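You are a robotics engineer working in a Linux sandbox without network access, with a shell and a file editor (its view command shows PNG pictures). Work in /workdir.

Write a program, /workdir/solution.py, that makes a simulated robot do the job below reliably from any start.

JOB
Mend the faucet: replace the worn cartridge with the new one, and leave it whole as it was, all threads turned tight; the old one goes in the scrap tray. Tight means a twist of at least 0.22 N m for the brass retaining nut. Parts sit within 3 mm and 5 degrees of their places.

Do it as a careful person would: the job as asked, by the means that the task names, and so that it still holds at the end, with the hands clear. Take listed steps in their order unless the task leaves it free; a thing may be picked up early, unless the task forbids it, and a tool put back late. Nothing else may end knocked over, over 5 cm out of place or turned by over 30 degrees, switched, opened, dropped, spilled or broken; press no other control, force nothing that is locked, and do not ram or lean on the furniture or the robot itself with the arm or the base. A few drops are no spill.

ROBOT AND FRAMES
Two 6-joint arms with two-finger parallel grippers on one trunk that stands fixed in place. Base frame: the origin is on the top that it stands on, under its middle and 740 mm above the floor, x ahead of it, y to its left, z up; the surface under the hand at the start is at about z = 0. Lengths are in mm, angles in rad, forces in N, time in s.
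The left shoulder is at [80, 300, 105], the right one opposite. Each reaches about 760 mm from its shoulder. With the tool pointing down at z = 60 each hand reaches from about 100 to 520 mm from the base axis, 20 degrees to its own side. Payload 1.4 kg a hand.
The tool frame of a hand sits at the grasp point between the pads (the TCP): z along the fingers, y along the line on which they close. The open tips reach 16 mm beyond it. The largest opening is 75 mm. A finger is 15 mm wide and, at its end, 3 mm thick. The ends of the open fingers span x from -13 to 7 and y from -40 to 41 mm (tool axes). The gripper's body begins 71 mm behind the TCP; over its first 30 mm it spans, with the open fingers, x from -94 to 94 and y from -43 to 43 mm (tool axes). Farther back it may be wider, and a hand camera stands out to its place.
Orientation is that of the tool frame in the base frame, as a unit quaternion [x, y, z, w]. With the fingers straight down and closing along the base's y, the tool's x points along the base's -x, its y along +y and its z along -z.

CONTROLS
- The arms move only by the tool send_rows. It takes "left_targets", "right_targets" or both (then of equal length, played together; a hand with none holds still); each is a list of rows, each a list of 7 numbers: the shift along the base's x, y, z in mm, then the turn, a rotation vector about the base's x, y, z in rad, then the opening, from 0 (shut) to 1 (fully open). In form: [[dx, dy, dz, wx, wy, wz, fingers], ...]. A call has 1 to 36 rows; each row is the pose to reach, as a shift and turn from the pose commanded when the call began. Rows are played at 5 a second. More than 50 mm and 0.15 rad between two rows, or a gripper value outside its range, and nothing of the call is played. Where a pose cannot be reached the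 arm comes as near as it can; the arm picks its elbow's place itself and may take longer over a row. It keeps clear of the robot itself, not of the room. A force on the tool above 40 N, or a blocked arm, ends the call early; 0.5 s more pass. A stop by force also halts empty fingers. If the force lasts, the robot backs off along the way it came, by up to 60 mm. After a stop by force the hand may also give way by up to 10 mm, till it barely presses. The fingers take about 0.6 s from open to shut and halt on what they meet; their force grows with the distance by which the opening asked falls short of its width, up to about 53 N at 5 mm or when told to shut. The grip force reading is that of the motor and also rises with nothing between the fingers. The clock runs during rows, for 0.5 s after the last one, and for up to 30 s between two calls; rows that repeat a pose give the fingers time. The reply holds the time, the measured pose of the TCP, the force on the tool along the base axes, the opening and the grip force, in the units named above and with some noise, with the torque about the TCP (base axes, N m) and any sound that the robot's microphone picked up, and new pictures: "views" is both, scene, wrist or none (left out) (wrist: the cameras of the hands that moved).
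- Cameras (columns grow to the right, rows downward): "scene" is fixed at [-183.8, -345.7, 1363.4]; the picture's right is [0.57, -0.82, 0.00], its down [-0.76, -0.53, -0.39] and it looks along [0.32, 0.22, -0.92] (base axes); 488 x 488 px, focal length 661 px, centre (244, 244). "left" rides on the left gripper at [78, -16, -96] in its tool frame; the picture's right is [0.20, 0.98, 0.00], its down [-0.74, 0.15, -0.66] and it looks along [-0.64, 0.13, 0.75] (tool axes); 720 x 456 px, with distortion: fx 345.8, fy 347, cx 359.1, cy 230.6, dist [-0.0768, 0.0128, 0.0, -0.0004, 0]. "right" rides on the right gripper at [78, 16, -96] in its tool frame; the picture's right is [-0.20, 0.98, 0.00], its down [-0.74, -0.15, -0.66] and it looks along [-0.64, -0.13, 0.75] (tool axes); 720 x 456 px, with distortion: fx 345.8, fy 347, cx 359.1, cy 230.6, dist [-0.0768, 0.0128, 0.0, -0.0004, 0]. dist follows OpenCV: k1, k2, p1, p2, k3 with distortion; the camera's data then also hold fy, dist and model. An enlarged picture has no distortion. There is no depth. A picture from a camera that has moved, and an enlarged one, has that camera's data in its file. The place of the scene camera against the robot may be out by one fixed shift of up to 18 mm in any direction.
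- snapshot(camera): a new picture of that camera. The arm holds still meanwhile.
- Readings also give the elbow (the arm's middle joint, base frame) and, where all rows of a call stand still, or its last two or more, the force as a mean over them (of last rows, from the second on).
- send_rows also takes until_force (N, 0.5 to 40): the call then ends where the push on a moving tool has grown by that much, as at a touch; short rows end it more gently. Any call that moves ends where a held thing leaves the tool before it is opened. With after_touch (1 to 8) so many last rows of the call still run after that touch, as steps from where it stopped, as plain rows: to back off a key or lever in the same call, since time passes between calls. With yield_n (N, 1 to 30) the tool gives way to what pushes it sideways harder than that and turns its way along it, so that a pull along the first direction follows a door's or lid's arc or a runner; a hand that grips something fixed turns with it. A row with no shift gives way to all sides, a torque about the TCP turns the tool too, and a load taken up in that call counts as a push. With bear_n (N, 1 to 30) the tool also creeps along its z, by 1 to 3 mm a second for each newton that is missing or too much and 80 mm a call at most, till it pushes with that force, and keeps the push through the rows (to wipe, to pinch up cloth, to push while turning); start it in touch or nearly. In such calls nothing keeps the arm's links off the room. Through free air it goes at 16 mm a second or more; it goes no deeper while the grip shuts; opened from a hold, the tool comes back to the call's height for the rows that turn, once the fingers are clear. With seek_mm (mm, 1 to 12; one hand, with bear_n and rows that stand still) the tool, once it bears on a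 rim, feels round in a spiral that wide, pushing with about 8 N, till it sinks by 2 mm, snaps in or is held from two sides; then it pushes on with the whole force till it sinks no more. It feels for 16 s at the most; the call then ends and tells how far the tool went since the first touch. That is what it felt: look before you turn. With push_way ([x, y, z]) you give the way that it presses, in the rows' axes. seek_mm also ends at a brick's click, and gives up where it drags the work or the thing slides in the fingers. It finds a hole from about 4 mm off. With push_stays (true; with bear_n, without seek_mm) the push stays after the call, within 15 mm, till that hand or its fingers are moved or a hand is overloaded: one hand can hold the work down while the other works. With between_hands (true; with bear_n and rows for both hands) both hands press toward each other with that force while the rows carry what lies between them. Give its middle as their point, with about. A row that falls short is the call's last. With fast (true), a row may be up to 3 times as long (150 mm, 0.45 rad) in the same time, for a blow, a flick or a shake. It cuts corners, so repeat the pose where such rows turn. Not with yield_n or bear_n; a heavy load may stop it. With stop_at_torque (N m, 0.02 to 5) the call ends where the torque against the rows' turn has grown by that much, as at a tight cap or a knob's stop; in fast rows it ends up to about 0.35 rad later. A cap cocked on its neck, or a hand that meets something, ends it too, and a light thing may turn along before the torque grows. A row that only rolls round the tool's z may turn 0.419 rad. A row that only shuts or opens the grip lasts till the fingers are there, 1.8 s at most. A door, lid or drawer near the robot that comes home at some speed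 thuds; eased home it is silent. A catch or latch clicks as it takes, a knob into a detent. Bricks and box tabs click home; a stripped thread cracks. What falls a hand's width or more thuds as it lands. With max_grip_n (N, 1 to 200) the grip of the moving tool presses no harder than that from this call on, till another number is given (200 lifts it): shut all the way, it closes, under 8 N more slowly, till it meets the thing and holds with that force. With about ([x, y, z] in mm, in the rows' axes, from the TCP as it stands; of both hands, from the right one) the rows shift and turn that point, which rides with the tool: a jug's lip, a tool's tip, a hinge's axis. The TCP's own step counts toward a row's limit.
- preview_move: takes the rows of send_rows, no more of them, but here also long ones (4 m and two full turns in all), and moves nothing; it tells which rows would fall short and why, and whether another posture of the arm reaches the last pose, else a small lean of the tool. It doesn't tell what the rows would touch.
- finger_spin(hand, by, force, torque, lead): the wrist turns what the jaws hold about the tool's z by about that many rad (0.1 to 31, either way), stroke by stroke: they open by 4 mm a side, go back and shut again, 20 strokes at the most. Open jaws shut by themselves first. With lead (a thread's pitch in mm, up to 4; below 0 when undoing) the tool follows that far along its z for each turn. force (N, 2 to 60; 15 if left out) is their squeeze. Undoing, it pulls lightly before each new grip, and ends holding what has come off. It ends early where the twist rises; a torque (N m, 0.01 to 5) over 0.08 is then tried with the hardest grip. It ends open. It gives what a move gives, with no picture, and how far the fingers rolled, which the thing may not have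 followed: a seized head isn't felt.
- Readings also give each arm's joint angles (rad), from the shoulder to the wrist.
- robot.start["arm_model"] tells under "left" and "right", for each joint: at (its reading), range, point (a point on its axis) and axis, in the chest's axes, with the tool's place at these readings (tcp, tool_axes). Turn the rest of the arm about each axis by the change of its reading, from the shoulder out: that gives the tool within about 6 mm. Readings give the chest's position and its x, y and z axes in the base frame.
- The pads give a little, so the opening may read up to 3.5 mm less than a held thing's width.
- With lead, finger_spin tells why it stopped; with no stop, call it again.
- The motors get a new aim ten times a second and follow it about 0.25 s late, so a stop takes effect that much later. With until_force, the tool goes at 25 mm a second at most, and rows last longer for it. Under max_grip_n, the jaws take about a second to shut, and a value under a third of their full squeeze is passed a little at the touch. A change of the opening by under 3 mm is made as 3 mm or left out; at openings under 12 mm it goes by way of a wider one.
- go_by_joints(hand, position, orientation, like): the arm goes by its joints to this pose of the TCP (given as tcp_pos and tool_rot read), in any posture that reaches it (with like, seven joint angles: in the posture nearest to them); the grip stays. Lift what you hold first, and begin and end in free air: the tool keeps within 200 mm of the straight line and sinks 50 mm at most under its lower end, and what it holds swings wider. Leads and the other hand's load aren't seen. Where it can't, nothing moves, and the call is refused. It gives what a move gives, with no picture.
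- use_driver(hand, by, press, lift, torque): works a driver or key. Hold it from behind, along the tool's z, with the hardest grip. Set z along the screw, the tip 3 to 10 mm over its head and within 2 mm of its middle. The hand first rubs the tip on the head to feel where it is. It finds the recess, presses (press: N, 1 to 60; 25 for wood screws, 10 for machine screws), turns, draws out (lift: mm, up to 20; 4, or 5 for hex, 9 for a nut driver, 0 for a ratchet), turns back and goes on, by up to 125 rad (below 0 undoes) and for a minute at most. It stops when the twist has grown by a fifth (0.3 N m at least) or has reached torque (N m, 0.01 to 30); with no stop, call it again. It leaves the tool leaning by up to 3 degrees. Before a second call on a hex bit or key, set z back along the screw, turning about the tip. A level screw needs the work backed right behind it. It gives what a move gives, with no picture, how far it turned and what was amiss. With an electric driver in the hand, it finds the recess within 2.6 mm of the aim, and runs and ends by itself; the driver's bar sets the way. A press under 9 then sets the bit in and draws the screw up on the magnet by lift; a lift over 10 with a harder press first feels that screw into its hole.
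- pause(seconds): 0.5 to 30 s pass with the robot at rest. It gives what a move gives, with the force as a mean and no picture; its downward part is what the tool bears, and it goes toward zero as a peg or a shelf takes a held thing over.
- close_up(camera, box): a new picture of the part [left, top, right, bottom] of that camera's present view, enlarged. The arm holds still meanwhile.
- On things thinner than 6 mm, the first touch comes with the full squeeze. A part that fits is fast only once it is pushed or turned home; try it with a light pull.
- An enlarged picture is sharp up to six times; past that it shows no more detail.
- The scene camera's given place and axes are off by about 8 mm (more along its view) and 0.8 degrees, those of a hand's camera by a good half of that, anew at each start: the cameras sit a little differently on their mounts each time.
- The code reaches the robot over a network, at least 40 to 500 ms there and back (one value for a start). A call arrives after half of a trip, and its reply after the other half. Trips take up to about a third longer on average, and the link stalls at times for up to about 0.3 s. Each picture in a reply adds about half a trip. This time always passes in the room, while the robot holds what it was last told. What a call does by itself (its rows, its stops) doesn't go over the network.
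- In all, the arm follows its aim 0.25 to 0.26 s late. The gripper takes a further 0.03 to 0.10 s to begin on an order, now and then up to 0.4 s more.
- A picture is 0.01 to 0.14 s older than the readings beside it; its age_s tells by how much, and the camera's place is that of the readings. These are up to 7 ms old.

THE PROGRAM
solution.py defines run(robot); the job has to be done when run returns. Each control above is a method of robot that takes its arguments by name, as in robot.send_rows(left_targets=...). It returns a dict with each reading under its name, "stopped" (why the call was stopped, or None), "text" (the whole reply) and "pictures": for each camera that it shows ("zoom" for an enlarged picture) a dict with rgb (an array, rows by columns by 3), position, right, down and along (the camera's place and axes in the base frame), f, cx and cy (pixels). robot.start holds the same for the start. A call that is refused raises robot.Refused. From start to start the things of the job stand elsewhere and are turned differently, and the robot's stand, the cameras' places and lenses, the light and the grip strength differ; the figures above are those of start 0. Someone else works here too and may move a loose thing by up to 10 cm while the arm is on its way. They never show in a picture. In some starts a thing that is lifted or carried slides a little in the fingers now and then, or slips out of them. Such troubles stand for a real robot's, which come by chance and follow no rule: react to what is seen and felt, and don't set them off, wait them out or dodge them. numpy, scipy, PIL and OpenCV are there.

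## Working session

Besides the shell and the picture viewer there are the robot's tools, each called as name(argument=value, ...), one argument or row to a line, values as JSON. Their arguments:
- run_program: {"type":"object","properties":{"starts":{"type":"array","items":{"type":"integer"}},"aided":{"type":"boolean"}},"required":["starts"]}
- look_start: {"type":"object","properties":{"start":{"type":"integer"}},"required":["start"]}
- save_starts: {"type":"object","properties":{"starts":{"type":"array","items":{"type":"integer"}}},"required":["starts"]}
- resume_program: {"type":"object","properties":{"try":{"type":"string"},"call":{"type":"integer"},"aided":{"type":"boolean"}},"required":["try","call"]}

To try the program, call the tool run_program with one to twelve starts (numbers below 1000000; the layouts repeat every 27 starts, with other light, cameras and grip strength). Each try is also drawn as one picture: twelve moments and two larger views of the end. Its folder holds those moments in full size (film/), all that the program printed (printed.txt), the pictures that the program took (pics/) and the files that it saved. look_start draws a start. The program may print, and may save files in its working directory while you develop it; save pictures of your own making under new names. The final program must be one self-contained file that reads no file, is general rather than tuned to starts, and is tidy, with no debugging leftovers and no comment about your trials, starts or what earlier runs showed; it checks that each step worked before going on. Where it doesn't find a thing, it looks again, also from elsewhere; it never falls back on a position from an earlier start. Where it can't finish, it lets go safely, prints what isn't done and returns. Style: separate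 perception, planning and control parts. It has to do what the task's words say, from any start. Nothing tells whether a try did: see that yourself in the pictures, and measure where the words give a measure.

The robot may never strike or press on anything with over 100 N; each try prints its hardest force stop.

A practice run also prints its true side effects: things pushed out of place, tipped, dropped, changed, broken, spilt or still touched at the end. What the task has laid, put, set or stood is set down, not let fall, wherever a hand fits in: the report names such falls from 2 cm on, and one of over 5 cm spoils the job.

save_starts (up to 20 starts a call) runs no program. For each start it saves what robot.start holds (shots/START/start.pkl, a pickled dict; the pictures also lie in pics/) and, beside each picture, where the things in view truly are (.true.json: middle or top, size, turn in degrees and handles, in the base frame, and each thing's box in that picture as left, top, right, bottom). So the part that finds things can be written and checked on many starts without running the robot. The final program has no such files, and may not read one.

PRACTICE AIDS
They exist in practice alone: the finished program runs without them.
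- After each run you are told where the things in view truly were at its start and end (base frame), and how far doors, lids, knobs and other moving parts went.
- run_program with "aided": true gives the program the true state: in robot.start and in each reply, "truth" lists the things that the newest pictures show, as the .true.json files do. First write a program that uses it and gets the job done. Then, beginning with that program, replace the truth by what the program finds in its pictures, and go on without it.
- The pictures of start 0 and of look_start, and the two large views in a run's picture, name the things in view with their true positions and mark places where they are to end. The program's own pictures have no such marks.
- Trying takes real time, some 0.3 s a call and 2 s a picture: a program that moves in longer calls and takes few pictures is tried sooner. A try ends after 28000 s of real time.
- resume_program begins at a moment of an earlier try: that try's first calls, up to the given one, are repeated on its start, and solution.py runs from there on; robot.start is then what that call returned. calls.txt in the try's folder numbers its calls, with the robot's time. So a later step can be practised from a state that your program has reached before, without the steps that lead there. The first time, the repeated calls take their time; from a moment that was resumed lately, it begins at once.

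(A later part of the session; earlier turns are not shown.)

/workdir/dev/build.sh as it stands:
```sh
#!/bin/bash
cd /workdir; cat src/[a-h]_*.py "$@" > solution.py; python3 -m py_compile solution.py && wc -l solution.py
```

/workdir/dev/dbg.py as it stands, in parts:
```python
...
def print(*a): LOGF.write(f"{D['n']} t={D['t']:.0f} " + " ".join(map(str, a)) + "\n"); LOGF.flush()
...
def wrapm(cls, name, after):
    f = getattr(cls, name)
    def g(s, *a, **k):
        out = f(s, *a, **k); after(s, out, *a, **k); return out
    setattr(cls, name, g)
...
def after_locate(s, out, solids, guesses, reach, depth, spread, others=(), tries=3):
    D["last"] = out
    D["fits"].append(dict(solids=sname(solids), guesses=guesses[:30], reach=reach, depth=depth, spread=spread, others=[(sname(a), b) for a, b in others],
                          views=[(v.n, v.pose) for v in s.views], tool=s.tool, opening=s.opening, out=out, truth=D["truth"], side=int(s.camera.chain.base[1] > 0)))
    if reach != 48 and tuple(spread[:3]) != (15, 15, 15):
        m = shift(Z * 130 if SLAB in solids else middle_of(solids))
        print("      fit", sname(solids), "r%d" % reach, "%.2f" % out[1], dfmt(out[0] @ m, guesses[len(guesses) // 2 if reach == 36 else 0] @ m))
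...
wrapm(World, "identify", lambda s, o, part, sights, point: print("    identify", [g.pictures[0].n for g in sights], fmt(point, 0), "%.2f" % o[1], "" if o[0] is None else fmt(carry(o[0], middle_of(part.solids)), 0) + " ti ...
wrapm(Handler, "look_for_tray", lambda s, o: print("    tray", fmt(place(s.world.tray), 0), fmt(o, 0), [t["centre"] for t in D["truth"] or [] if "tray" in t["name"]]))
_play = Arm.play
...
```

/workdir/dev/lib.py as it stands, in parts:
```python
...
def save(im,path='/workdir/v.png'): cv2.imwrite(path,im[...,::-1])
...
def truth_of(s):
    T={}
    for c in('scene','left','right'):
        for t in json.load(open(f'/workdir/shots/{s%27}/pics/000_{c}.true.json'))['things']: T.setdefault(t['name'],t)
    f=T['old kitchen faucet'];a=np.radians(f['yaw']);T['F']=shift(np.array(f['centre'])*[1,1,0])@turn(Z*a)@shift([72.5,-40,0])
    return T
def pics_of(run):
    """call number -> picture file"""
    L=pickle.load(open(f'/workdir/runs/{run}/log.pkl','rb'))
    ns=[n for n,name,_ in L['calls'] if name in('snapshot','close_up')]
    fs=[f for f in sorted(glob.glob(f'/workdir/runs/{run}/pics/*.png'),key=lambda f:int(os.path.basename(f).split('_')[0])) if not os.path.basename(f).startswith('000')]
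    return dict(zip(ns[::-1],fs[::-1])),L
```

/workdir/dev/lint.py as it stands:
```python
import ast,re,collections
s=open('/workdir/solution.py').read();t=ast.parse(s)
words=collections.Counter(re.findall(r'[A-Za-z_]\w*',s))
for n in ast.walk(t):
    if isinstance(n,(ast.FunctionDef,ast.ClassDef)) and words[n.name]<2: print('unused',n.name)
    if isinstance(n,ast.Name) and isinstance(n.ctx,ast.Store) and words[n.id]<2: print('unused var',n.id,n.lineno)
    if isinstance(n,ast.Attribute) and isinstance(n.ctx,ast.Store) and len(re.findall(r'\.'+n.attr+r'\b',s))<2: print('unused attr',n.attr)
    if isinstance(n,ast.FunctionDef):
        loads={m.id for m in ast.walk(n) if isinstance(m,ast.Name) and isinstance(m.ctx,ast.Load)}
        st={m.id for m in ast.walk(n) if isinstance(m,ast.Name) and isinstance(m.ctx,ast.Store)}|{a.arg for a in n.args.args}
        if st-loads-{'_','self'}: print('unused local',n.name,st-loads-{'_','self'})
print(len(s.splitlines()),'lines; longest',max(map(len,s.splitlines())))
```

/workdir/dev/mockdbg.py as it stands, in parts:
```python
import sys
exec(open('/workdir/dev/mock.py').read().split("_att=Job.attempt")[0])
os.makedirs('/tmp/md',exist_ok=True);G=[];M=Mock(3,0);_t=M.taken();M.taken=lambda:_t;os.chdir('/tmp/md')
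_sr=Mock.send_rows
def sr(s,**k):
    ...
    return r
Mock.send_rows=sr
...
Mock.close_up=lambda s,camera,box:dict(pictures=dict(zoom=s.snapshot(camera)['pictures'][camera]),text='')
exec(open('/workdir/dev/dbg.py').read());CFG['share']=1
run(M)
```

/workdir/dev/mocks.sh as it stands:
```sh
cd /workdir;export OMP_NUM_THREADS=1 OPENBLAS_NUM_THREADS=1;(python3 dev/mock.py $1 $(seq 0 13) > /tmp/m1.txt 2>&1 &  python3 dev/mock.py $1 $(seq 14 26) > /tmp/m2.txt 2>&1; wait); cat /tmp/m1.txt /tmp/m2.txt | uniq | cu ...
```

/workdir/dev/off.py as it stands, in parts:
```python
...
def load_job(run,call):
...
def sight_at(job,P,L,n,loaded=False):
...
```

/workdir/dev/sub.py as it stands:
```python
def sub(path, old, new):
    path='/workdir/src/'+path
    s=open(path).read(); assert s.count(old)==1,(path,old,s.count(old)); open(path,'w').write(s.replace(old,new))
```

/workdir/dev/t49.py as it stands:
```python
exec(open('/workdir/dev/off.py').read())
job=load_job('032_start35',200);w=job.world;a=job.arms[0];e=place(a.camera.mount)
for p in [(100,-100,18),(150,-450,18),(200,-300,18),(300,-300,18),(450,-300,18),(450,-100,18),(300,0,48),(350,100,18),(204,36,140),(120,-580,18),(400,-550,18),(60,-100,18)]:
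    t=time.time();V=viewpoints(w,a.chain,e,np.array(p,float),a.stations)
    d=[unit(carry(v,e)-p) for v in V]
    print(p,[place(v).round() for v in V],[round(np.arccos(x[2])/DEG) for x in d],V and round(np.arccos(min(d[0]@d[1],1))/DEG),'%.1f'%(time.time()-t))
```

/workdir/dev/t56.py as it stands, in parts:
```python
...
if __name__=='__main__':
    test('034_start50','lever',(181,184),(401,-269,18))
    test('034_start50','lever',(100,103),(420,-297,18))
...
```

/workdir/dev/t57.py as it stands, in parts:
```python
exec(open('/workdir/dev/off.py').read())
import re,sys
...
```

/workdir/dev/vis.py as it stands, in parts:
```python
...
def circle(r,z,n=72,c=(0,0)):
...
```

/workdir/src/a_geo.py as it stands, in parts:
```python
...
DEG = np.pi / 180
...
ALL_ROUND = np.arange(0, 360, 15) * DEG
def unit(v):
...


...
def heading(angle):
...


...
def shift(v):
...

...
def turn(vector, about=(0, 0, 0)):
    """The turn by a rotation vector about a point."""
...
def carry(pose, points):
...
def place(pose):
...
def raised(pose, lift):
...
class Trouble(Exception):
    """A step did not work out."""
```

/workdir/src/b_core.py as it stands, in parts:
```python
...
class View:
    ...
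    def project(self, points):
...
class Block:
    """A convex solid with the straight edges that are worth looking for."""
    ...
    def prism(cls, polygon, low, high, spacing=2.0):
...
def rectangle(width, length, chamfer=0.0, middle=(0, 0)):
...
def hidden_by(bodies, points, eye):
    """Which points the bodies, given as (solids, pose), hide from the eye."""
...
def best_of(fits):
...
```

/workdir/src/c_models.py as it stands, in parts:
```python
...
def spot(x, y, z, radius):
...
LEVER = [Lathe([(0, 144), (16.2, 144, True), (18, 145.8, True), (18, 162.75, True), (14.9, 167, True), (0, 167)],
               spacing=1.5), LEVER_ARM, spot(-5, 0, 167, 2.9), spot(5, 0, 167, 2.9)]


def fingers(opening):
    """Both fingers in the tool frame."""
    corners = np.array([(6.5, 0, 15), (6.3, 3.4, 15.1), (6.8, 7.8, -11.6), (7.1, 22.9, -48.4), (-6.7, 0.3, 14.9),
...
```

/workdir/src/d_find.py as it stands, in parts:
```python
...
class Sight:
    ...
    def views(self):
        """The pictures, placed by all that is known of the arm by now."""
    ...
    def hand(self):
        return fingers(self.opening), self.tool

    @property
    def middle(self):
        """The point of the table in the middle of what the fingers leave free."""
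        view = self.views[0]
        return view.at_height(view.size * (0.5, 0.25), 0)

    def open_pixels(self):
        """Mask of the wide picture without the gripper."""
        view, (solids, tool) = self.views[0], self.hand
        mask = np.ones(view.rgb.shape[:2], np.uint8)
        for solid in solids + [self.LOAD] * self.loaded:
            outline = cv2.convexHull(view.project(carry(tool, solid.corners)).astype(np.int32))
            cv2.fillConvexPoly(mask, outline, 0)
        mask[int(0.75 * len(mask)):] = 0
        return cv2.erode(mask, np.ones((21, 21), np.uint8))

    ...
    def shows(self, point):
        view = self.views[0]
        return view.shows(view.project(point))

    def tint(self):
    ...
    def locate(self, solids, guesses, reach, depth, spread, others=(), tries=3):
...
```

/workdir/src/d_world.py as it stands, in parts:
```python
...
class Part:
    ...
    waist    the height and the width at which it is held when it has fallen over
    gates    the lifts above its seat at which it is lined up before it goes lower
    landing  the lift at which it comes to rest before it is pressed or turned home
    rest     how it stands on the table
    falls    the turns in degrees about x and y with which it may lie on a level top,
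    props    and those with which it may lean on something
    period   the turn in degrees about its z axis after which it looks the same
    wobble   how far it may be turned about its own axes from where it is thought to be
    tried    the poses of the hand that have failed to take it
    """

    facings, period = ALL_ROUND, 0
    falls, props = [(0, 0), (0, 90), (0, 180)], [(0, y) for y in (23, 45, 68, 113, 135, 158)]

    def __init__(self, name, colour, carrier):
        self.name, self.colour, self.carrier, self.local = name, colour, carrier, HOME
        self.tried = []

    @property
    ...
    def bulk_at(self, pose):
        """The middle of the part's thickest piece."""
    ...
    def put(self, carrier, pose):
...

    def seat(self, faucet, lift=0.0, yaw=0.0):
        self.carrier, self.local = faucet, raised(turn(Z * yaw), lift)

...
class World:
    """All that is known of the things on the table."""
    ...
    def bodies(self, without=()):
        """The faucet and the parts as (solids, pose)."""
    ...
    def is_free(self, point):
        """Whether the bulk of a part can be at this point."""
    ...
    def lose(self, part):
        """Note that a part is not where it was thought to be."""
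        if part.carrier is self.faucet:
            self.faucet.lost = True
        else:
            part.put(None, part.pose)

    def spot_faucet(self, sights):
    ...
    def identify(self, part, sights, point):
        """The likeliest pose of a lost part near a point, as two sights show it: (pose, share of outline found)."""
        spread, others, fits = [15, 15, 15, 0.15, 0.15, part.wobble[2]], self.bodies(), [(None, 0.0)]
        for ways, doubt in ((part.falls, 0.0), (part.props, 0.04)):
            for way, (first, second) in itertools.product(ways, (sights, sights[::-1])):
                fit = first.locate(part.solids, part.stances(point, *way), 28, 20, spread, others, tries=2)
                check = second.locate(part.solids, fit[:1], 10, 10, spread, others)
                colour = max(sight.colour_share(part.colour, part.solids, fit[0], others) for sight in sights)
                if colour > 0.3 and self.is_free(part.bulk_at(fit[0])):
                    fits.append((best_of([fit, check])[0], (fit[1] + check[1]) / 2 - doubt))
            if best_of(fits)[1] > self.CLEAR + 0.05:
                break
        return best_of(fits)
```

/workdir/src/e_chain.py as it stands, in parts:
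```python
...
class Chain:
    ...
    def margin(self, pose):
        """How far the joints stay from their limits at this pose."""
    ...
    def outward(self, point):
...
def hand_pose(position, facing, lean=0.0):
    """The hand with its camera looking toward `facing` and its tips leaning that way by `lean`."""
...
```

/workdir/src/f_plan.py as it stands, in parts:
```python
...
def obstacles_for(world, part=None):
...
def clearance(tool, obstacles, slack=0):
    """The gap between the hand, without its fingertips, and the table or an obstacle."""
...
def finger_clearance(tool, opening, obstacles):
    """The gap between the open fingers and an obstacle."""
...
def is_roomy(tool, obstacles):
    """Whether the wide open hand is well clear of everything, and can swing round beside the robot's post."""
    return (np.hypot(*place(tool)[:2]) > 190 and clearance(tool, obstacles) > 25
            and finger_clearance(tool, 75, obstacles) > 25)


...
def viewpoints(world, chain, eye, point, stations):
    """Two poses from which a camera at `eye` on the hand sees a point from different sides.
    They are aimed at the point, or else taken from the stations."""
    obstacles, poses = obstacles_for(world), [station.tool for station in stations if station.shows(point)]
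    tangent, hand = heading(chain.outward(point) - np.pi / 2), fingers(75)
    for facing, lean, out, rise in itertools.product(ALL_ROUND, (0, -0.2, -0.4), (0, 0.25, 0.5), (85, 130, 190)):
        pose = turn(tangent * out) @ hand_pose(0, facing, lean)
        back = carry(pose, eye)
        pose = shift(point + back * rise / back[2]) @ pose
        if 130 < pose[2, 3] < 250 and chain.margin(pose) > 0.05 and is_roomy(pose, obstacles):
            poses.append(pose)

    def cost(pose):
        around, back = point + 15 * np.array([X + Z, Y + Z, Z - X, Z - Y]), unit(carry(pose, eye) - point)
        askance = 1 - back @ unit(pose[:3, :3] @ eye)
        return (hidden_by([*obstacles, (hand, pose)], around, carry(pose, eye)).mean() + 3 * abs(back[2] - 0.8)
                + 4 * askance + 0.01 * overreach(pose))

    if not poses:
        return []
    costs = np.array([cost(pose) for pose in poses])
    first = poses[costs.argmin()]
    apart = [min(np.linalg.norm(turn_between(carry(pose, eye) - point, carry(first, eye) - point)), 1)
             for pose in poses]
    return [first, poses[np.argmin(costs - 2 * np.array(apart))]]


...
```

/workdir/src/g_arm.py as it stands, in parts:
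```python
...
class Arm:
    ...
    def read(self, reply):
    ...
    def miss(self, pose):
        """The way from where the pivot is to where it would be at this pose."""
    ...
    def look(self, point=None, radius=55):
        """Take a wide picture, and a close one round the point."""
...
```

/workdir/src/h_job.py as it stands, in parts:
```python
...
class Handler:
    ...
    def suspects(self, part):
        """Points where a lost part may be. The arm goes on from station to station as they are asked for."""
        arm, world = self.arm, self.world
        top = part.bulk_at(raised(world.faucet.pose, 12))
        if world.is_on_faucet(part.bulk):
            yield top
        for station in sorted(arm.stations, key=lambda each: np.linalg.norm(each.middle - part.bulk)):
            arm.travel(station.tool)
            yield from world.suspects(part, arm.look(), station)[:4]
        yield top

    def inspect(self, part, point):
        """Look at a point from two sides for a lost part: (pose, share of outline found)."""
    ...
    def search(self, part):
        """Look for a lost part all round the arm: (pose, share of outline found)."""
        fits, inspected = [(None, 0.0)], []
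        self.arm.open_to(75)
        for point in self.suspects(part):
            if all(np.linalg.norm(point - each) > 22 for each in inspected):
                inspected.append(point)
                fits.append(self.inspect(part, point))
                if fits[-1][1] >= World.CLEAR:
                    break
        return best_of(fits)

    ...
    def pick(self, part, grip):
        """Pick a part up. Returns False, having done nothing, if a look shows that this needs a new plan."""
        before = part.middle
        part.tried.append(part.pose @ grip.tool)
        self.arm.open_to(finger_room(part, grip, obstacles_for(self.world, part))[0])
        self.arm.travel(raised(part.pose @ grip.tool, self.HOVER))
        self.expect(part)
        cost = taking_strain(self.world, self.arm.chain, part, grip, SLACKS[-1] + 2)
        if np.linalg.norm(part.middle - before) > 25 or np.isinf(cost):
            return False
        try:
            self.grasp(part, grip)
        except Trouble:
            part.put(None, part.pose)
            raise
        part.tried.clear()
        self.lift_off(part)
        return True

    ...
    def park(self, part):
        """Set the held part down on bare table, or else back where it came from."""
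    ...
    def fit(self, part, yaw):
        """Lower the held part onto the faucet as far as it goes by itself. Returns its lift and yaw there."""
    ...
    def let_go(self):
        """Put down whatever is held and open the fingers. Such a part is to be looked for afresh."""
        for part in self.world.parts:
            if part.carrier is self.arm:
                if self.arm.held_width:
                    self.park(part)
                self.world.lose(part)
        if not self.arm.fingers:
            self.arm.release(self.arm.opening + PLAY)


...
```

View /workdir/v.png

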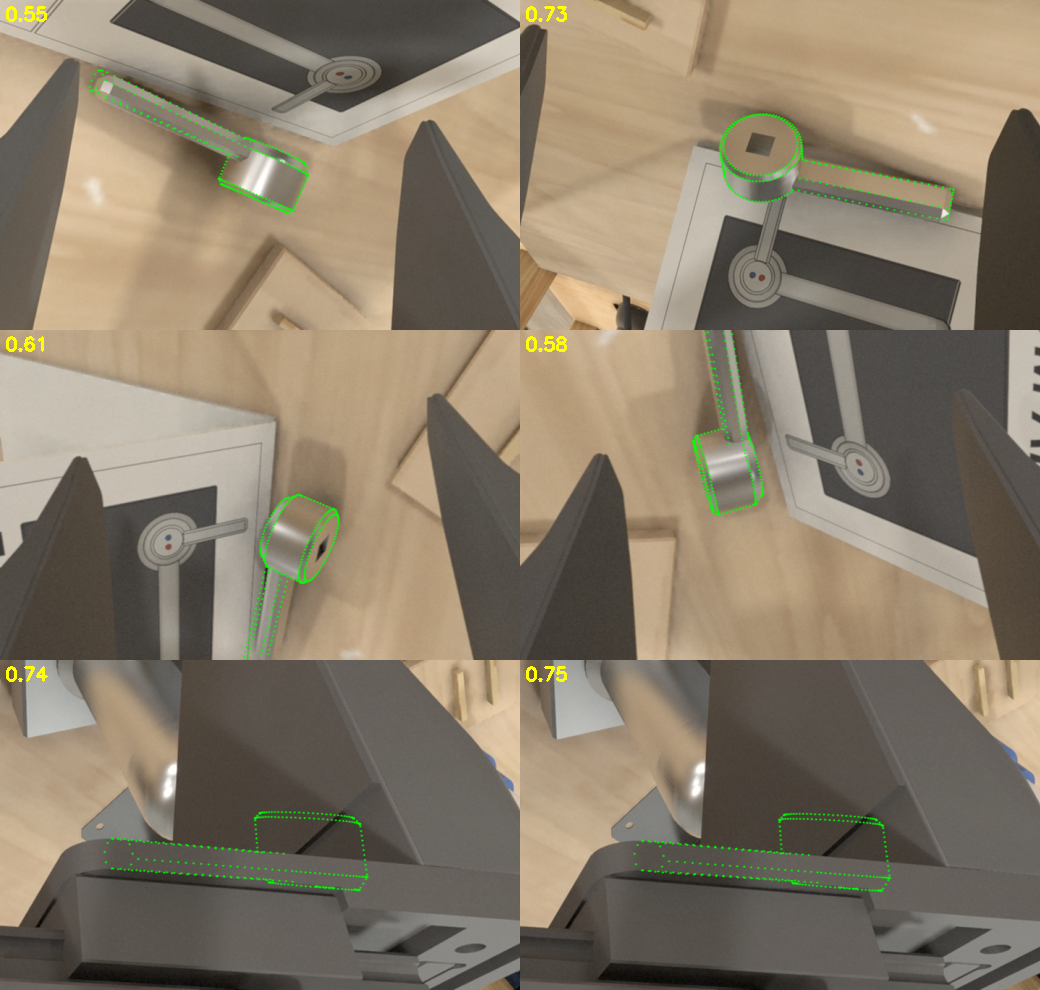

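```bash
cd /workdir; cat dev/lib.py | head -60; rm -f v.png; cat > dev/t58.py <<'E'
exec(open('/workdir/dev/off.py').read())
run='034_start50';P,L=pics_of(run);job=load_job(run,201)
ims=[]
for n in (201,80):
    s=sight_at(job,P,L,n);v=s.views[0];im=cv2.resize(v.rgb,None,fx=1.4,fy=1.4)
    for x in (0,20,30,40,50,60):
        for y in range(-50,51,10):
            u=v.project(carry(s.tool,[x,y,-71]))*1.4
            if abs(u).max()<3000: cv2.circle(im,tuple(u.astype(int).tolist()),2,(0,255,0) if y else (255,0,0),-1)
        u=v.project(carry(s.tool,[x,0,-71]))*1.4;cv2.putText(im,str(x),tuple(u.astype(int).tolist()),0,.5,(255,255,0),1)
    ims.append(im)
save(np.vstack(ims))
E
python3 dev/t58.py
```

```text
import glob,json,pickle,time,os
for _f in sorted(glob.glob('/workdir/src/[a-h]_*.py')): exec(compile(open(_f).read(),_f,'exec'))
from PIL import Image
np.set_printoptions(precision=2,suppress=True,linewidth=200)
def picture(path):
    d=json.load(open(path.replace('.png','.json')));d['rgb']=np.array(Image.open(path).convert('RGB'));return d
def load(path,fix=np.eye(4)):
    v=View(picture(path));v.pose=fix@v.given;return v
def save(im,path='/workdir/v.png'): cv2.imwrite(path,im[...,::-1])
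def overlay(view,bodies,others=(),k=1,gamma=.7,crop=None):
    im=cv2.resize((255*(view.rgb/255.)**gamma).astype(np.uint8),None,fx=k,fy=k,interpolation=cv2.INTER_CUBIC)
    cols=[(0,255,0),(255,0,255),(0,255,255),(255,255,0)]
    for i,(s,p) in enumerate(bodies):
        m=carry_marks(p,visible_marks(s,p,view.eye,[b for j,b in enumerate(bodies) if j!=i]+list(others)))
        for u in view.project(m[:,:3]):
            if view.shows(u): cv2.circle(im,tuple((((u+.5)*k-.5)*16).round().astype(int)),12,cols[i%4],-1,cv2.LINE_AA,4)
    return im
def tile(ims,cols,scale=1):
    h=max(i.shape[0] for i in ims);w=max(i.shape[1] for i in ims)
    ims=[cv2.copyMakeBorder(i,0,h-i.shape[0],0,w-i.shape[1],0) for i in ims];ims+=[ims[0]*0]*(-len(ims)%cols)
    im=np.vstack([np.hstack(ims[i:i+cols]) for i in range(0,len(ims),cols)])
    return im if scale==1 else cv2.resize(im,None,fx=scale,fy=scale,interpolation=cv2.INTER_AREA)
def start(s): return pickle.load(open(f'/workdir/shots/{s}/start.pkl','rb'))
def tool_of(r,h):
    T=shift(r[h+'_tcp_pos']);T[:3,:3]=Rotation.from_quat(r[h+'_tool_rot']).as_matrix();return T
def truth_of(s):
    T={}
    for c in('scene','left','right'):
        for t in json.load(open(f'/workdir/shots/{s%27}/pics/000_{c}.true.json'))['things']: T.setdefault(t['name'],t)
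    f=T['old kitchen faucet'];a=np.radians(f['yaw']);T['F']=shift(np.array(f['centre'])*[1,1,0])@turn(Z*a)@shift([72.5,-40,0])
    return T
def pics_of(run):
    """call number -> picture file"""
    L=pickle.load(open(f'/workdir/runs/{run}/log.pkl','rb'))
    ns=[n for n,name,_ in L['calls'] if name in('snapshot','close_up')]
    fs=[f for f in sorted(glob.glob(f'/workdir/runs/{run}/pics/*.png'),key=lambda f:int(os.path.basename(f).split('_')[0])) if not os.path.basename(f).startswith('000')]
    return dict(zip(ns[::-1],fs[::-1])),L
```

View /workdir/v.png

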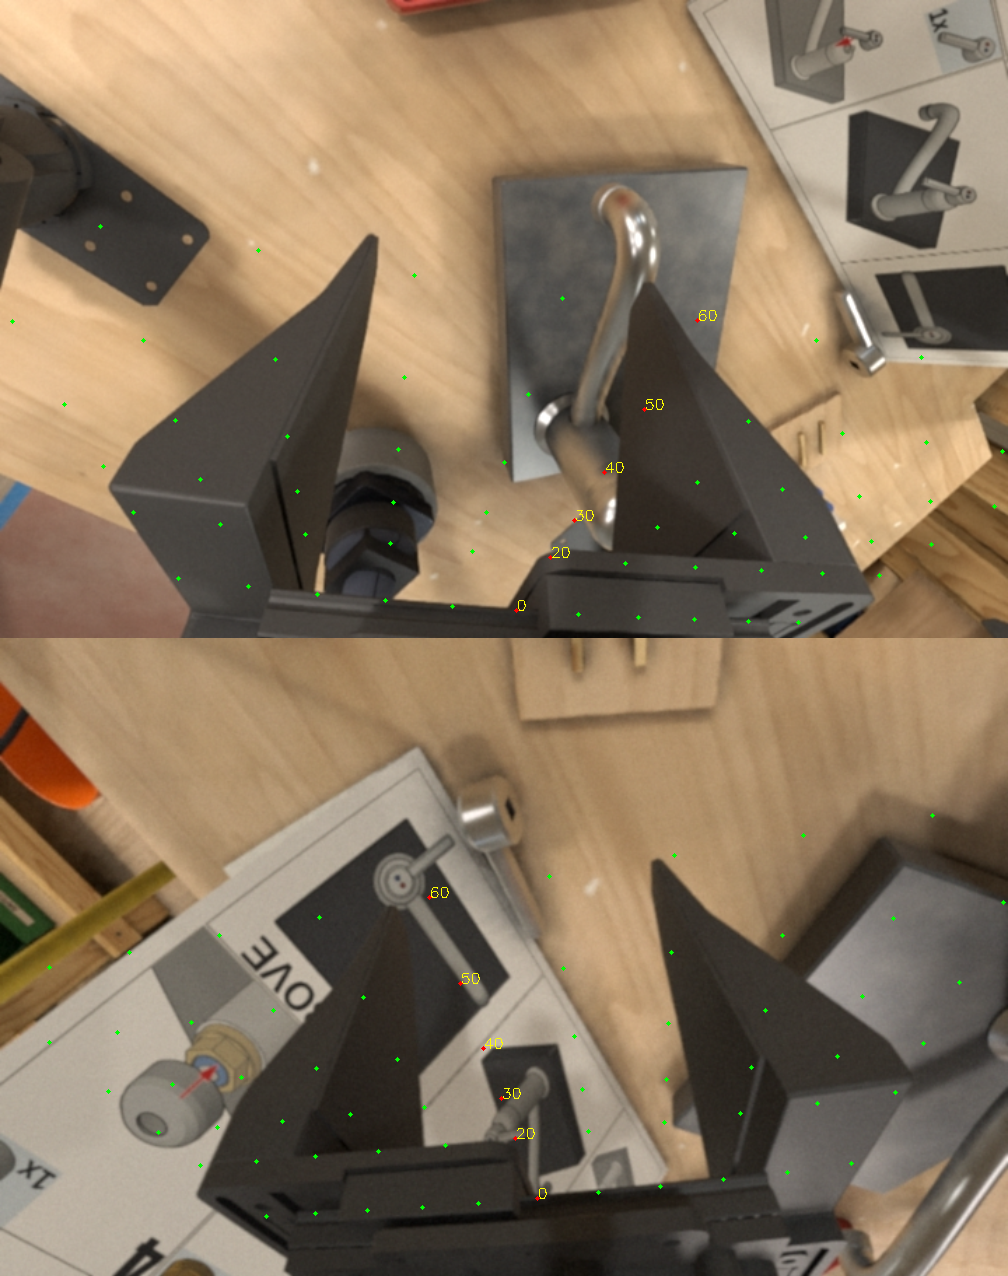

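```bash
cd /workdir; cat > /tmp/e.py <<'E'
exec(open('/workdir/dev/sub.py').read())
sub('c_models.py','''spot(-5, 0, 167, 2.9), spot(5, 0, 167, 2.9)]

''','''spot(-5, 0, 167, 2.9), spot(5, 0, 167, 2.9)]

HOUSING = Block.prism(rectangle(120, 120, middle=(-32, 0)), -101, -71)     # the gripper's body, in the tool frame

''')
sub('d_find.py','''        return fingers(self.opening), self.tool
''','''        return [*fingers(self.opening), HOUSING], self.tool
''')
sub('d_find.py','''        view, (solids, tool) = self.views[0], self.hand
        mask = np.ones(view.rgb.shape[:2], np.uint8)
        for solid in solids + [self.LOAD] * self.loaded:
            outline = cv2.convexHull(view.project(carry(tool, solid.corners)).astype(np.int32))
''','''        view = self.views[0]
        mask = np.ones(view.rgb.shape[:2], np.uint8)
        for solid in fingers(self.opening) + [self.LOAD] * self.loaded:
            outline = cv2.convexHull(view.project(carry(self.tool, solid.corners)).astype(np.int32))
''')
sub('d_find.py','''        return view.shows(view.project(point))
''','''        return view.shows(view.project(point)) and not hidden_by([([HOUSING], self.tool)], point[None], view.eye)[0]
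''')
sub('f_plan.py','''    return (np.hypot(*place(tool)[:2]) > 190 and clearance''','''    return (np.hypot(*carry(tool, -100 * Z)[:2]) > 160 and clearance''')
sub('f_plan.py','''heading(chain.outward(point) - np.pi / 2), fingers(75)
''','''heading(chain.outward(point) - np.pi / 2), [*fingers(75), HOUSING]
''')
sub('d_world.py','''    tried    the poses of the hand that have failed to take it
''','''    tried    the poses of the hand that have failed to take it
    missed   the points at which it was thought to be but was not
''')
sub('d_world.py','''        self.tried = []
''','''        self.tried, self.missed = [], []
''')
sub('d_world.py','''    def seat(self, faucet''','''    def miss(self):
        self.missed.append(self.bulk)
        self.put(None, self.pose)

    def seat(self, faucet''')
sub('d_world.py','''            self.faucet.lost = True
        else:
            part.put(None, part.pose)
''','''            self.faucet.lost = True
        else:
            part.miss()
''')
sub('d_world.py','''            part.put(None, part.pose)
            raise Trouble(f"the {part.name} is not to be seen on''','''            part.miss()
            raise Trouble(f"the {part.name} is not to be seen on''')
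sub('d_world.py','''                if colour > 0.3 and self.is_free(part.bulk_at(fit[0])):
                    fits.append((best_of([fit, check])[0], (fit[1] + check[1]) / 2 - doubt))
''','''                if colour > 0.3 and self.is_free(bulk := part.bulk_at(fit[0])):
                    misses = min(sum(np.linalg.norm(bulk - each) < 15 for each in part.missed), 3)
                    fits.append((best_of([fit, check])[0], (fit[1] + check[1]) / 2 - doubt - 0.05 * misses))
''')
s=open('/workdir/src/d_world.py').read()
s+='''
    def novelty(self, part, pose, sight, earlier):
        """What it adds to a fit's share that its outline shows in a sight, and not in an earlier one from there."""
        now, then = (each.locate(part.solids, [pose], 10, 8, [8] * 3 + [0.05] * 3, self.bodies())[1]
                     for each in (sight, earlier))
        return np.clip(0.4 * (now - then - 0.15), 0, 0.1)
'''
open('/workdir/src/d_world.py','w').write(s)
sub('h_job.py','''        """Points where a lost part may be. The arm goes on from station to station as they are asked for."""
''','''        """Points where a lost part may be, each with the sights from now and from the start that suggest it.
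        The arm goes on from station to station as they are asked for."""
''')
sub('h_job.py','''            yield top
        for station''','''            yield top, ()
        for station''')
sub('h_job.py','''            yield from world.suspects(part, arm.look(), station)[:4]
        yield top
''','''            sights = arm.look(), station
            yield from ((point, sights) for point in world.suspects(part, *sights)[:4])
        yield top, ()
''')
sub('h_job.py','''        for point in self.suspects(part):
''','''        for point, sights in self.suspects(part):
''')
sub('h_job.py','''                fits.append(self.inspect(part, point))
                if fits[-1][1] >= World.CLEAR:
                    break
''','''                pose, share = self.inspect(part, point)
                if sights and share:
                    share += self.world.novelty(part, pose, *sights)
                fits.append((pose, share))
                if share >= World.CLEAR:
                    break
''')
sub('h_job.py','''        except Trouble:
            part.put(None, part.pose)
            raise
        part.tried.clear()
''','''        except Trouble:
            part.miss()
            raise
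        part.tried, part.missed = [], []
''')
sub('h_job.py','''                    self.park(part)
                self.world.lose(part)
''','''                    self.park(part)
                part.put(None, part.pose)
''')
E
python3 /tmp/e.py; grep -n "lose(" src/*.py; python3 - <<'E'
s=open('/workdir/dev/dbg.py').read()
if 'novelty' not in s:
    s=s.replace('wrapm(Handler, "look_for_tray"','wrapm(World, "novelty", lambda s, o, *a: print("    novelty %.2f" % o))\nwrapm(Handler, "look_for_tray"')
    s=s.replace('if reach != 48 and tuple(spread[:3]) != (15, 15, 15):','if reach != 48 and tuple(spread[:3]) not in ((15, 15, 15), (8, 8, 8)):')
    open('/workdir/dev/dbg.py','w').write(s)
E
bash dev/build.sh; python3 dev/lint.py
cat > dev/t59.py <<'E'
exec(open('/workdir/dev/off.py').read())
# viewpoints of the faucet top in all layouts
job=load_job('034_start50',60);w=job.world;w.tray=None
for n in range(27):
    T=truth_of(n);w.faucet.pose=T['F'];out=[]
    for part,off in ((w.lever,[w.lever]),(w.nut,[w.lever,w.dome,w.nut])):
        for p in w.parts: p.seat(w.faucet)
        for p in off+[w.new]: p.put(None,p.pose)
        top=part.bulk_at(raised(w.faucet.pose,12))
        for a in job.arms:
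            e=place(a.camera.mount);V=viewpoints(w,a.chain,e,top,a.stations)
            d=[unit(carry(v,e)-top) for v in V]
            st=[any(np.allclose(v,s.tool) for s in a.stations) for v in V]
            out.append(a.side[0]+(' none' if not V else ' %d/%d %d%s'%(*[np.arccos(x[2])/DEG for x in d],np.arccos(min(d[0]@d[1],1))/DEG,'S'*sum(st))))
    print(n,place(T['F'])[:2].round(),'r%d'%np.hypot(*place(T['F'])[:2]),' | '.join(out),flush=True)
E
time python3 dev/t59.py
```

```text
src/d_world.py:163:                if part.carrier is self.faucet and np.allclose(part.local, HOME)]
src/d_world.py:187:    def lose(self, part):
src/h_job.py:28:            self.world.lose(part)
2138 solution.py
unused run
unused local edges {'eye'}
2138 lines; longest 120
0 [ 191. -158.] r247 r 10/19 23SS | l none | r 31/42 62 | l 35/33 55
1 [148.  75.] r166 r 54/54 0SS | l 39/9 37SS | r 38/66 67 | l 37/29 53
2 [209.  -1.] r209 r 33/41 27SS | l 36/36 0SS | r 37/39 56 | l 37/42 59
3 [ 237. -115.] r263 r 31/15 28SS | l 62/62 0SS | r 36/37 57 | l 36/32 62
4 [ 202. -111.] r230 r 23/13 31SS | l 62/62 0SS | r 34/31 51 | l 36/37 68
5 [239.  -9.] r238 r 37/40 26SS | l 42/51 29SS | r 35/34 66 | l 38/41 60
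6 [156. -62.] r167 r 31/12 31SS | l none | r 37/40 65 | l 35/18 53
7 [ 215. -183.] r282 r 18/11 23SS | l none | r 40/27 59 | l 34/39 57
8 [204.  35.] r206 r 38/38 0SS | l 29/44 34SS | r 36/39 55 | l 37/41 60
9 [ 201. -204.] r285 r 23/26 44SS | l none | r 14/19 15S | l 39/40 57
10 [ 301. -148.] r335 r 30/18 21SS | l 65/65 0SS | r 36/37 57 | l 34/32 63
11 [251. -63.] r258 r 34/30 28SS | l 58/50 24SS | r 36/39 55 | l 37/42 60
12 [229. -43.] r233 r 33/31 28SS | l 45/55 25SS | r 37/35 57 | l 37/42 59
13 [ 173. -159.] r234 r 12/24 22SS | l none | r 27/40 59 | l 35/23 57
14 [239.  10.] r239 r 39/44 25SS | l 39/48 31SS | r 36/34 66 | l 35/35 68
15 [246. -47.] r250 r 33/34 28SS | l 47/56 25SS | r 36/40 55 | l 37/41 60
16 [172. -33.] r175 r 36/21 29SS | l 54/54 0SS | r 39/15 54 | l 37/18 55
17 [ 229. -105.] r251 r 29/16 29SS | l 61/61 0SS | r 37/39 74 | l 36/37 68
18 [131.  58.] r143 r 52/52 0SS | l 12/44 34SS | r 39/66 61 | l 38/34 42
19 [195.  30.] r196 r 36/47 24SS | l 29/45 33SS | r 36/40 55 | l 37/42 59
20 [225. -93.] r243 r 28/19 30SS | l 51/60 21SS | r 36/34 57 | l 36/37 68
21 [257.  18.] r257 r 42/46 24SS | l 48/41 31SS | r 37/35 57 | l 36/34 68
22 [225. -16.] r225 r 38/33 27SS | l 41/52 28SS | r 36/34 66 | l 37/42 60
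23 [149. -78.] r168 r 29/7 31SS | l none | r 37/39 52 | l 35/18 53
24 [ 182. -162.] r243 r 12/26 22SS | l none | r 32/41 62 | l 35/33 55
25 [165. -95.] r190 r 12/22 32SS | l none | r 37/33 52 | l 35/18 53
26 [ 305. -142.] r336 r 31/20 21SS | l 65/65 0SS | r 36/37 57 | l 34/32 63
real	0m7.700s
user	0m7.770s
sys	0m0.107s
```

```bash
cd /workdir; cat > dev/t60.py <<'E'
exec(open('/workdir/dev/off.py').read())
job=load_job('034_start50',60);w=job.world;w.tray=None
T=truth_of(3);w.faucet.pose=T['F']
for p in w.parts: p.seat(w.faucet)
for p in (w.lever,w.new): p.put(None,p.pose)
point=w.lever.bulk_at(raised(w.faucet.pose,12));a=job.arms[0];chain=a.chain;eye=place(a.camera.mount);print(point,eye)
obstacles=obstacles_for(w);tangent=heading(chain.outward(point)-np.pi/2)
for lean,out,rise in itertools.product((0,-.2,-.4),(0,.25,.5),(85,130,190)):
    R=[]
    for facing in ALL_ROUND:
        pose=turn(tangent*out)@hand_pose(0,facing,lean);back=carry(pose,eye);pose=shift(point+back*rise/back[2])@pose
        R.append((pose[2,3],chain.margin(pose),clearance(pose,obstacles),finger_clearance(pose,75,obstacles)))
    R=np.array(R);print(lean,out,rise,'z',R[:,0].min().round(),R[:,0].max().round(),'margin',R[:,1].max().round(2),'cl',R[:,2].max().round(),R[:,3].max().round())
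E
python3 dev/t60.py
```

```text
[ 236.85 -115.11  167.5 ] [  80.67   10.42 -104.76]
0 0 85 z 252.0 252.0 margin -0.34 cl 139.0 82.0
0 0 130 z 298.0 298.0 margin -0.56 cl 184.0 127.0
0 0 190 z 357.0 358.0 margin -0.98 cl 244.0 187.0
0 0.25 85 z 252.0 252.0 margin -0.07 cl 137.0 88.0
0 0.25 130 z 298.0 298.0 margin -0.25 cl 177.0 131.0
0 0.25 190 z 357.0 358.0 margin -0.71 cl 235.0 189.0
0 0.5 85 z 252.0 252.0 margin 0.13 cl 128.0 90.0
0 0.5 130 z 298.0 298.0 margin -0.08 cl 173.0 131.0
0 0.5 190 z 357.0 358.0 margin -0.36 cl 233.0 191.0
-0.2 0 85 z 252.0 252.0 margin -0.19 cl 128.0 81.0
-0.2 0 130 z 298.0 298.0 margin -0.36 cl 173.0 126.0
-0.2 0 190 z 358.0 358.0 margin -1.0 cl 207.0 186.0
-0.2 0.25 85 z 252.0 252.0 margin 0.05 cl 139.0 82.0
-0.2 0.25 130 z 298.0 298.0 margin -0.11 cl 164.0 127.0
-0.2 0.25 190 z 357.0 358.0 margin -0.32 cl 201.0 183.0
-0.2 0.5 85 z 252.0 252.0 margin 0.21 cl 136.0 86.0
-0.2 0.5 130 z 298.0 298.0 margin 0.05 cl 172.0 131.0
-0.2 0.5 190 z 357.0 358.0 margin -0.1 cl 228.0 187.0
-0.4 0 85 z 252.0 252.0 margin -0.04 cl 114.0 81.0
-0.4 0 130 z 298.0 298.0 margin -0.2 cl 159.0 126.0
-0.4 0 190 z 358.0 358.0 margin -0.45 cl 186.0 186.0
-0.4 0.25 85 z 252.0 252.0 margin 0.09 cl 132.0 81.0
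-0.4 0.25 130 z 298.0 298.0 margin -0.0 cl 149.0 126.0
-0.4 0.25 190 z 357.0 358.0 margin -0.18 cl 173.0 177.0
-0.4 0.5 85 z 252.0 252.0 margin 0.25 cl 138.0 86.0
-0.4 0.5 130 z 298.0 298.0 margin 0.13 cl 146.0 127.0
-0.4 0.5 190 z 357.0 358.0 margin -0.06 cl 172.0 177.0
```

```bash
cd /workdir; python3 - <<'E'
exec(open('/workdir/dev/sub.py').read())
sub('f_plan.py','''    for facing, lean, out, rise in itertools.product(ALL_ROUND, (0, -0.2, -0.4), (0, 0.25, 0.5), (85, 130, 190)):
''','''    for facing, lean, out, rise in itertools.product(ALL_ROUND, (0, -0.2, -0.4), (0, 0.25, 0.5), (60, 85, 130, 190)):
''')
E
bash dev/build.sh; python3 dev/lint.py; python3 dev/t59.py; python3 dev/t49.py
```

```text
2138 solution.py
unused run
unused local edges {'eye'}
2138 lines; longest 120
0 [ 191. -158.] r247 r 35/31 59 | l 35/40 66 | r 37/38 74 | l 35/35 68
1 [148.  75.] r166 r 43/13 53 | l 35/34 56 | r 38/17 52 | l 37/29 53
2 [209.  -1.] r209 r 36/33 60 | l 37/42 59 | r 37/39 56 | l 37/42 59
3 [ 237. -115.] r263 r 36/35 62 | l 36/37 57 | r 36/37 57 | l 36/37 68
4 [ 202. -111.] r230 r 37/39 63 | l 34/39 57 | r 36/36 58 | l 36/37 68
5 [239.  -9.] r238 r 37/35 62 | l 36/35 57 | r 35/34 66 | l 38/41 60
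6 [156. -62.] r167 r 37/39 63 | l 41/18 56 | r 37/36 66 | l 35/28 64
7 [ 215. -183.] r282 r 33/40 62 | l 36/39 66 | r 36/36 72 | l 35/40 57
8 [204.  35.] r206 r 36/33 57 | l 37/41 60 | r 36/36 58 | l 37/41 60
9 [ 201. -204.] r285 r 23/26 44SS | l 35/40 66 | r 34/22 56 | l 39/40 57
10 [ 301. -148.] r335 r 36/35 53 | l 37/34 57 | r 36/37 57 | l 35/34 64
11 [251. -63.] r258 r 36/37 58 | l 37/38 63 | r 36/36 58 | l 37/42 60
12 [229. -43.] r233 r 37/35 65 | l 36/37 57 | r 37/35 57 | l 37/42 59
13 [ 173. -159.] r234 r 33/27 56 | l 35/38 57 | r 33/26 58 | l 35/34 68
14 [239.  10.] r239 r 36/36 62 | l 36/36 57 | r 36/34 66 | l 36/35 64
15 [246. -47.] r250 r 36/36 66 | l 37/38 63 | r 36/36 58 | l 37/41 60
16 [172. -33.] r175 r 36/33 57 | l 37/35 43 | r 36/36 58 | l 37/28 66
17 [ 229. -105.] r251 r 36/34 53 | l 36/37 57 | r 37/39 74 | l 36/37 68
18 [131.  58.] r143 r 39/66 61 | l 34/41 60 | r 39/66 61 | l 38/18 56
19 [195.  30.] r196 r 36/33 57 | l 37/42 59 | r 36/36 58 | l 37/42 59
20 [225. -93.] r243 r 37/33 53 | l 36/37 57 | r 36/36 58 | l 36/37 68
21 [257.  18.] r257 r 37/35 62 | l 36/37 68 | r 37/35 57 | l 36/34 68
22 [225. -16.] r225 r 36/34 66 | l 37/38 63 | r 36/34 66 | l 37/42 60
23 [149. -78.] r168 r 37/39 63 | l 41/18 56 | r 37/36 66 | l 35/18 54
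24 [ 182. -162.] r243 r 34/26 56 | l 35/34 64 | r 37/32 63 | l 35/35 68
25 [165. -95.] r190 r 37/38 52 | l 35/27 57 | r 37/38 56 | l 35/27 57
26 [ 305. -142.] r336 r 36/33 60 | l 36/34 57 | r 36/37 57 | l 35/34 64
(100, -100, 18) [array([ 171., -153.,  148.]), array([  18., -126.,  148.])] [34, 34] 59 0.1
(150, -450, 18) [array([ 201., -382.,  148.]), array([  83., -489.,  148.])] [33, 31] 62 0.1
(200, -300, 18) [array([ 223., -186.,  148.]), array([ 237., -272.,  148.])] [42, 20] 29 0.1
(300, -300, 18) [array([ 245., -220.,  148.]), array([ 245., -380.,  148.])] [37, 37] 59 0.2
(450, -300, 18) [array([ 369., -183.,  208.]), array([ 395., -380.,  148.])] [37, 37] 59 0.3
(450, -100, 18) [array([307., -84., 208.]), array([ 405., -248.,  208.])] [37, 39] 46 0.3
(300, 0, 48) [array([319., -63., 133.]), array([209.,  14., 178.])] [38, 35] 61 0.4
(350, 100, 18) [array([204., 104., 208.]), array([372.,  -1., 148.])] [37, 39] 58 0.2
(204, 36, 140) [array([229.,  -3., 200.]), array([171.,  64., 200.])] [38, 36] 72 0.2
(120, -580, 18) [array([ 172., -446.,  208.]), array([  46., -600.,  148.])] [37, 31] 60 0.2
(400, -550, 18) [array([ 405., -404.,  208.]), array([ 277., -605.,  208.])] [38, 35] 61 0.3
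(60, -100, 18) [array([ 174., -123.,  148.]), array([  52., -130.,  208.])] [42, 9] 43 0.1
```

```bash
cd /workdir; bash dev/mocks.sh 41 600 > /tmp/mock.out; grep -c OK /tmp/mock.out; grep -a "FAIL\|Error\|VP" /tmp/mock.out | cut -c1-400; awk '/OK/{print $1,$5,$6,$7}' /tmp/mock.out | tr '\n' ';'; grep -a "Trouble\|Stopped" /tmp/mock.out | cut -c1-140 | sort | uniq -c; python3 dev/mockdbg.py
```

```text
27
0 23.5 465 108;1 13.6 405 50;2 5.6 407 237;3 17.0 416 100;4 10.5 476 35;5 9.1 405 76;6 11.3 407 93;7 -2.4 410 76;8 9.3 404 54;9 16.6 520 85;10 21.8 455 147;11 6.5 446 36;12 2.5 415 1;13 6.4 439 112;14 7.4 429 112;15 18.9 448 45;16 6.8 400 99;17 8.9 443 36;18 11.3 417 36;19 6.6 404 182;20 10.1 438 66;21 9.4 410 57;22 11.0 458 101;23 6.6 422 54;24 17.2 427 74;25 5.3 440 163;26 5.2 409 74;      3    put the new cartridge in : Trouble: the new cartridge is not to be seen on the faucet.
10/10 troubles 0 tests 0 bugs 0 t=761 real 12
```

```bash
cd /workdir; rm -rf bak/src_035; cp -r src bak/src_035; bash dev/build.sh dev/dbg.py; cat dev/cfg.json
```

```text
2269 solution.py
{"drops":1,"chance":0.05,"toss":0.25,"share":0.6}
```

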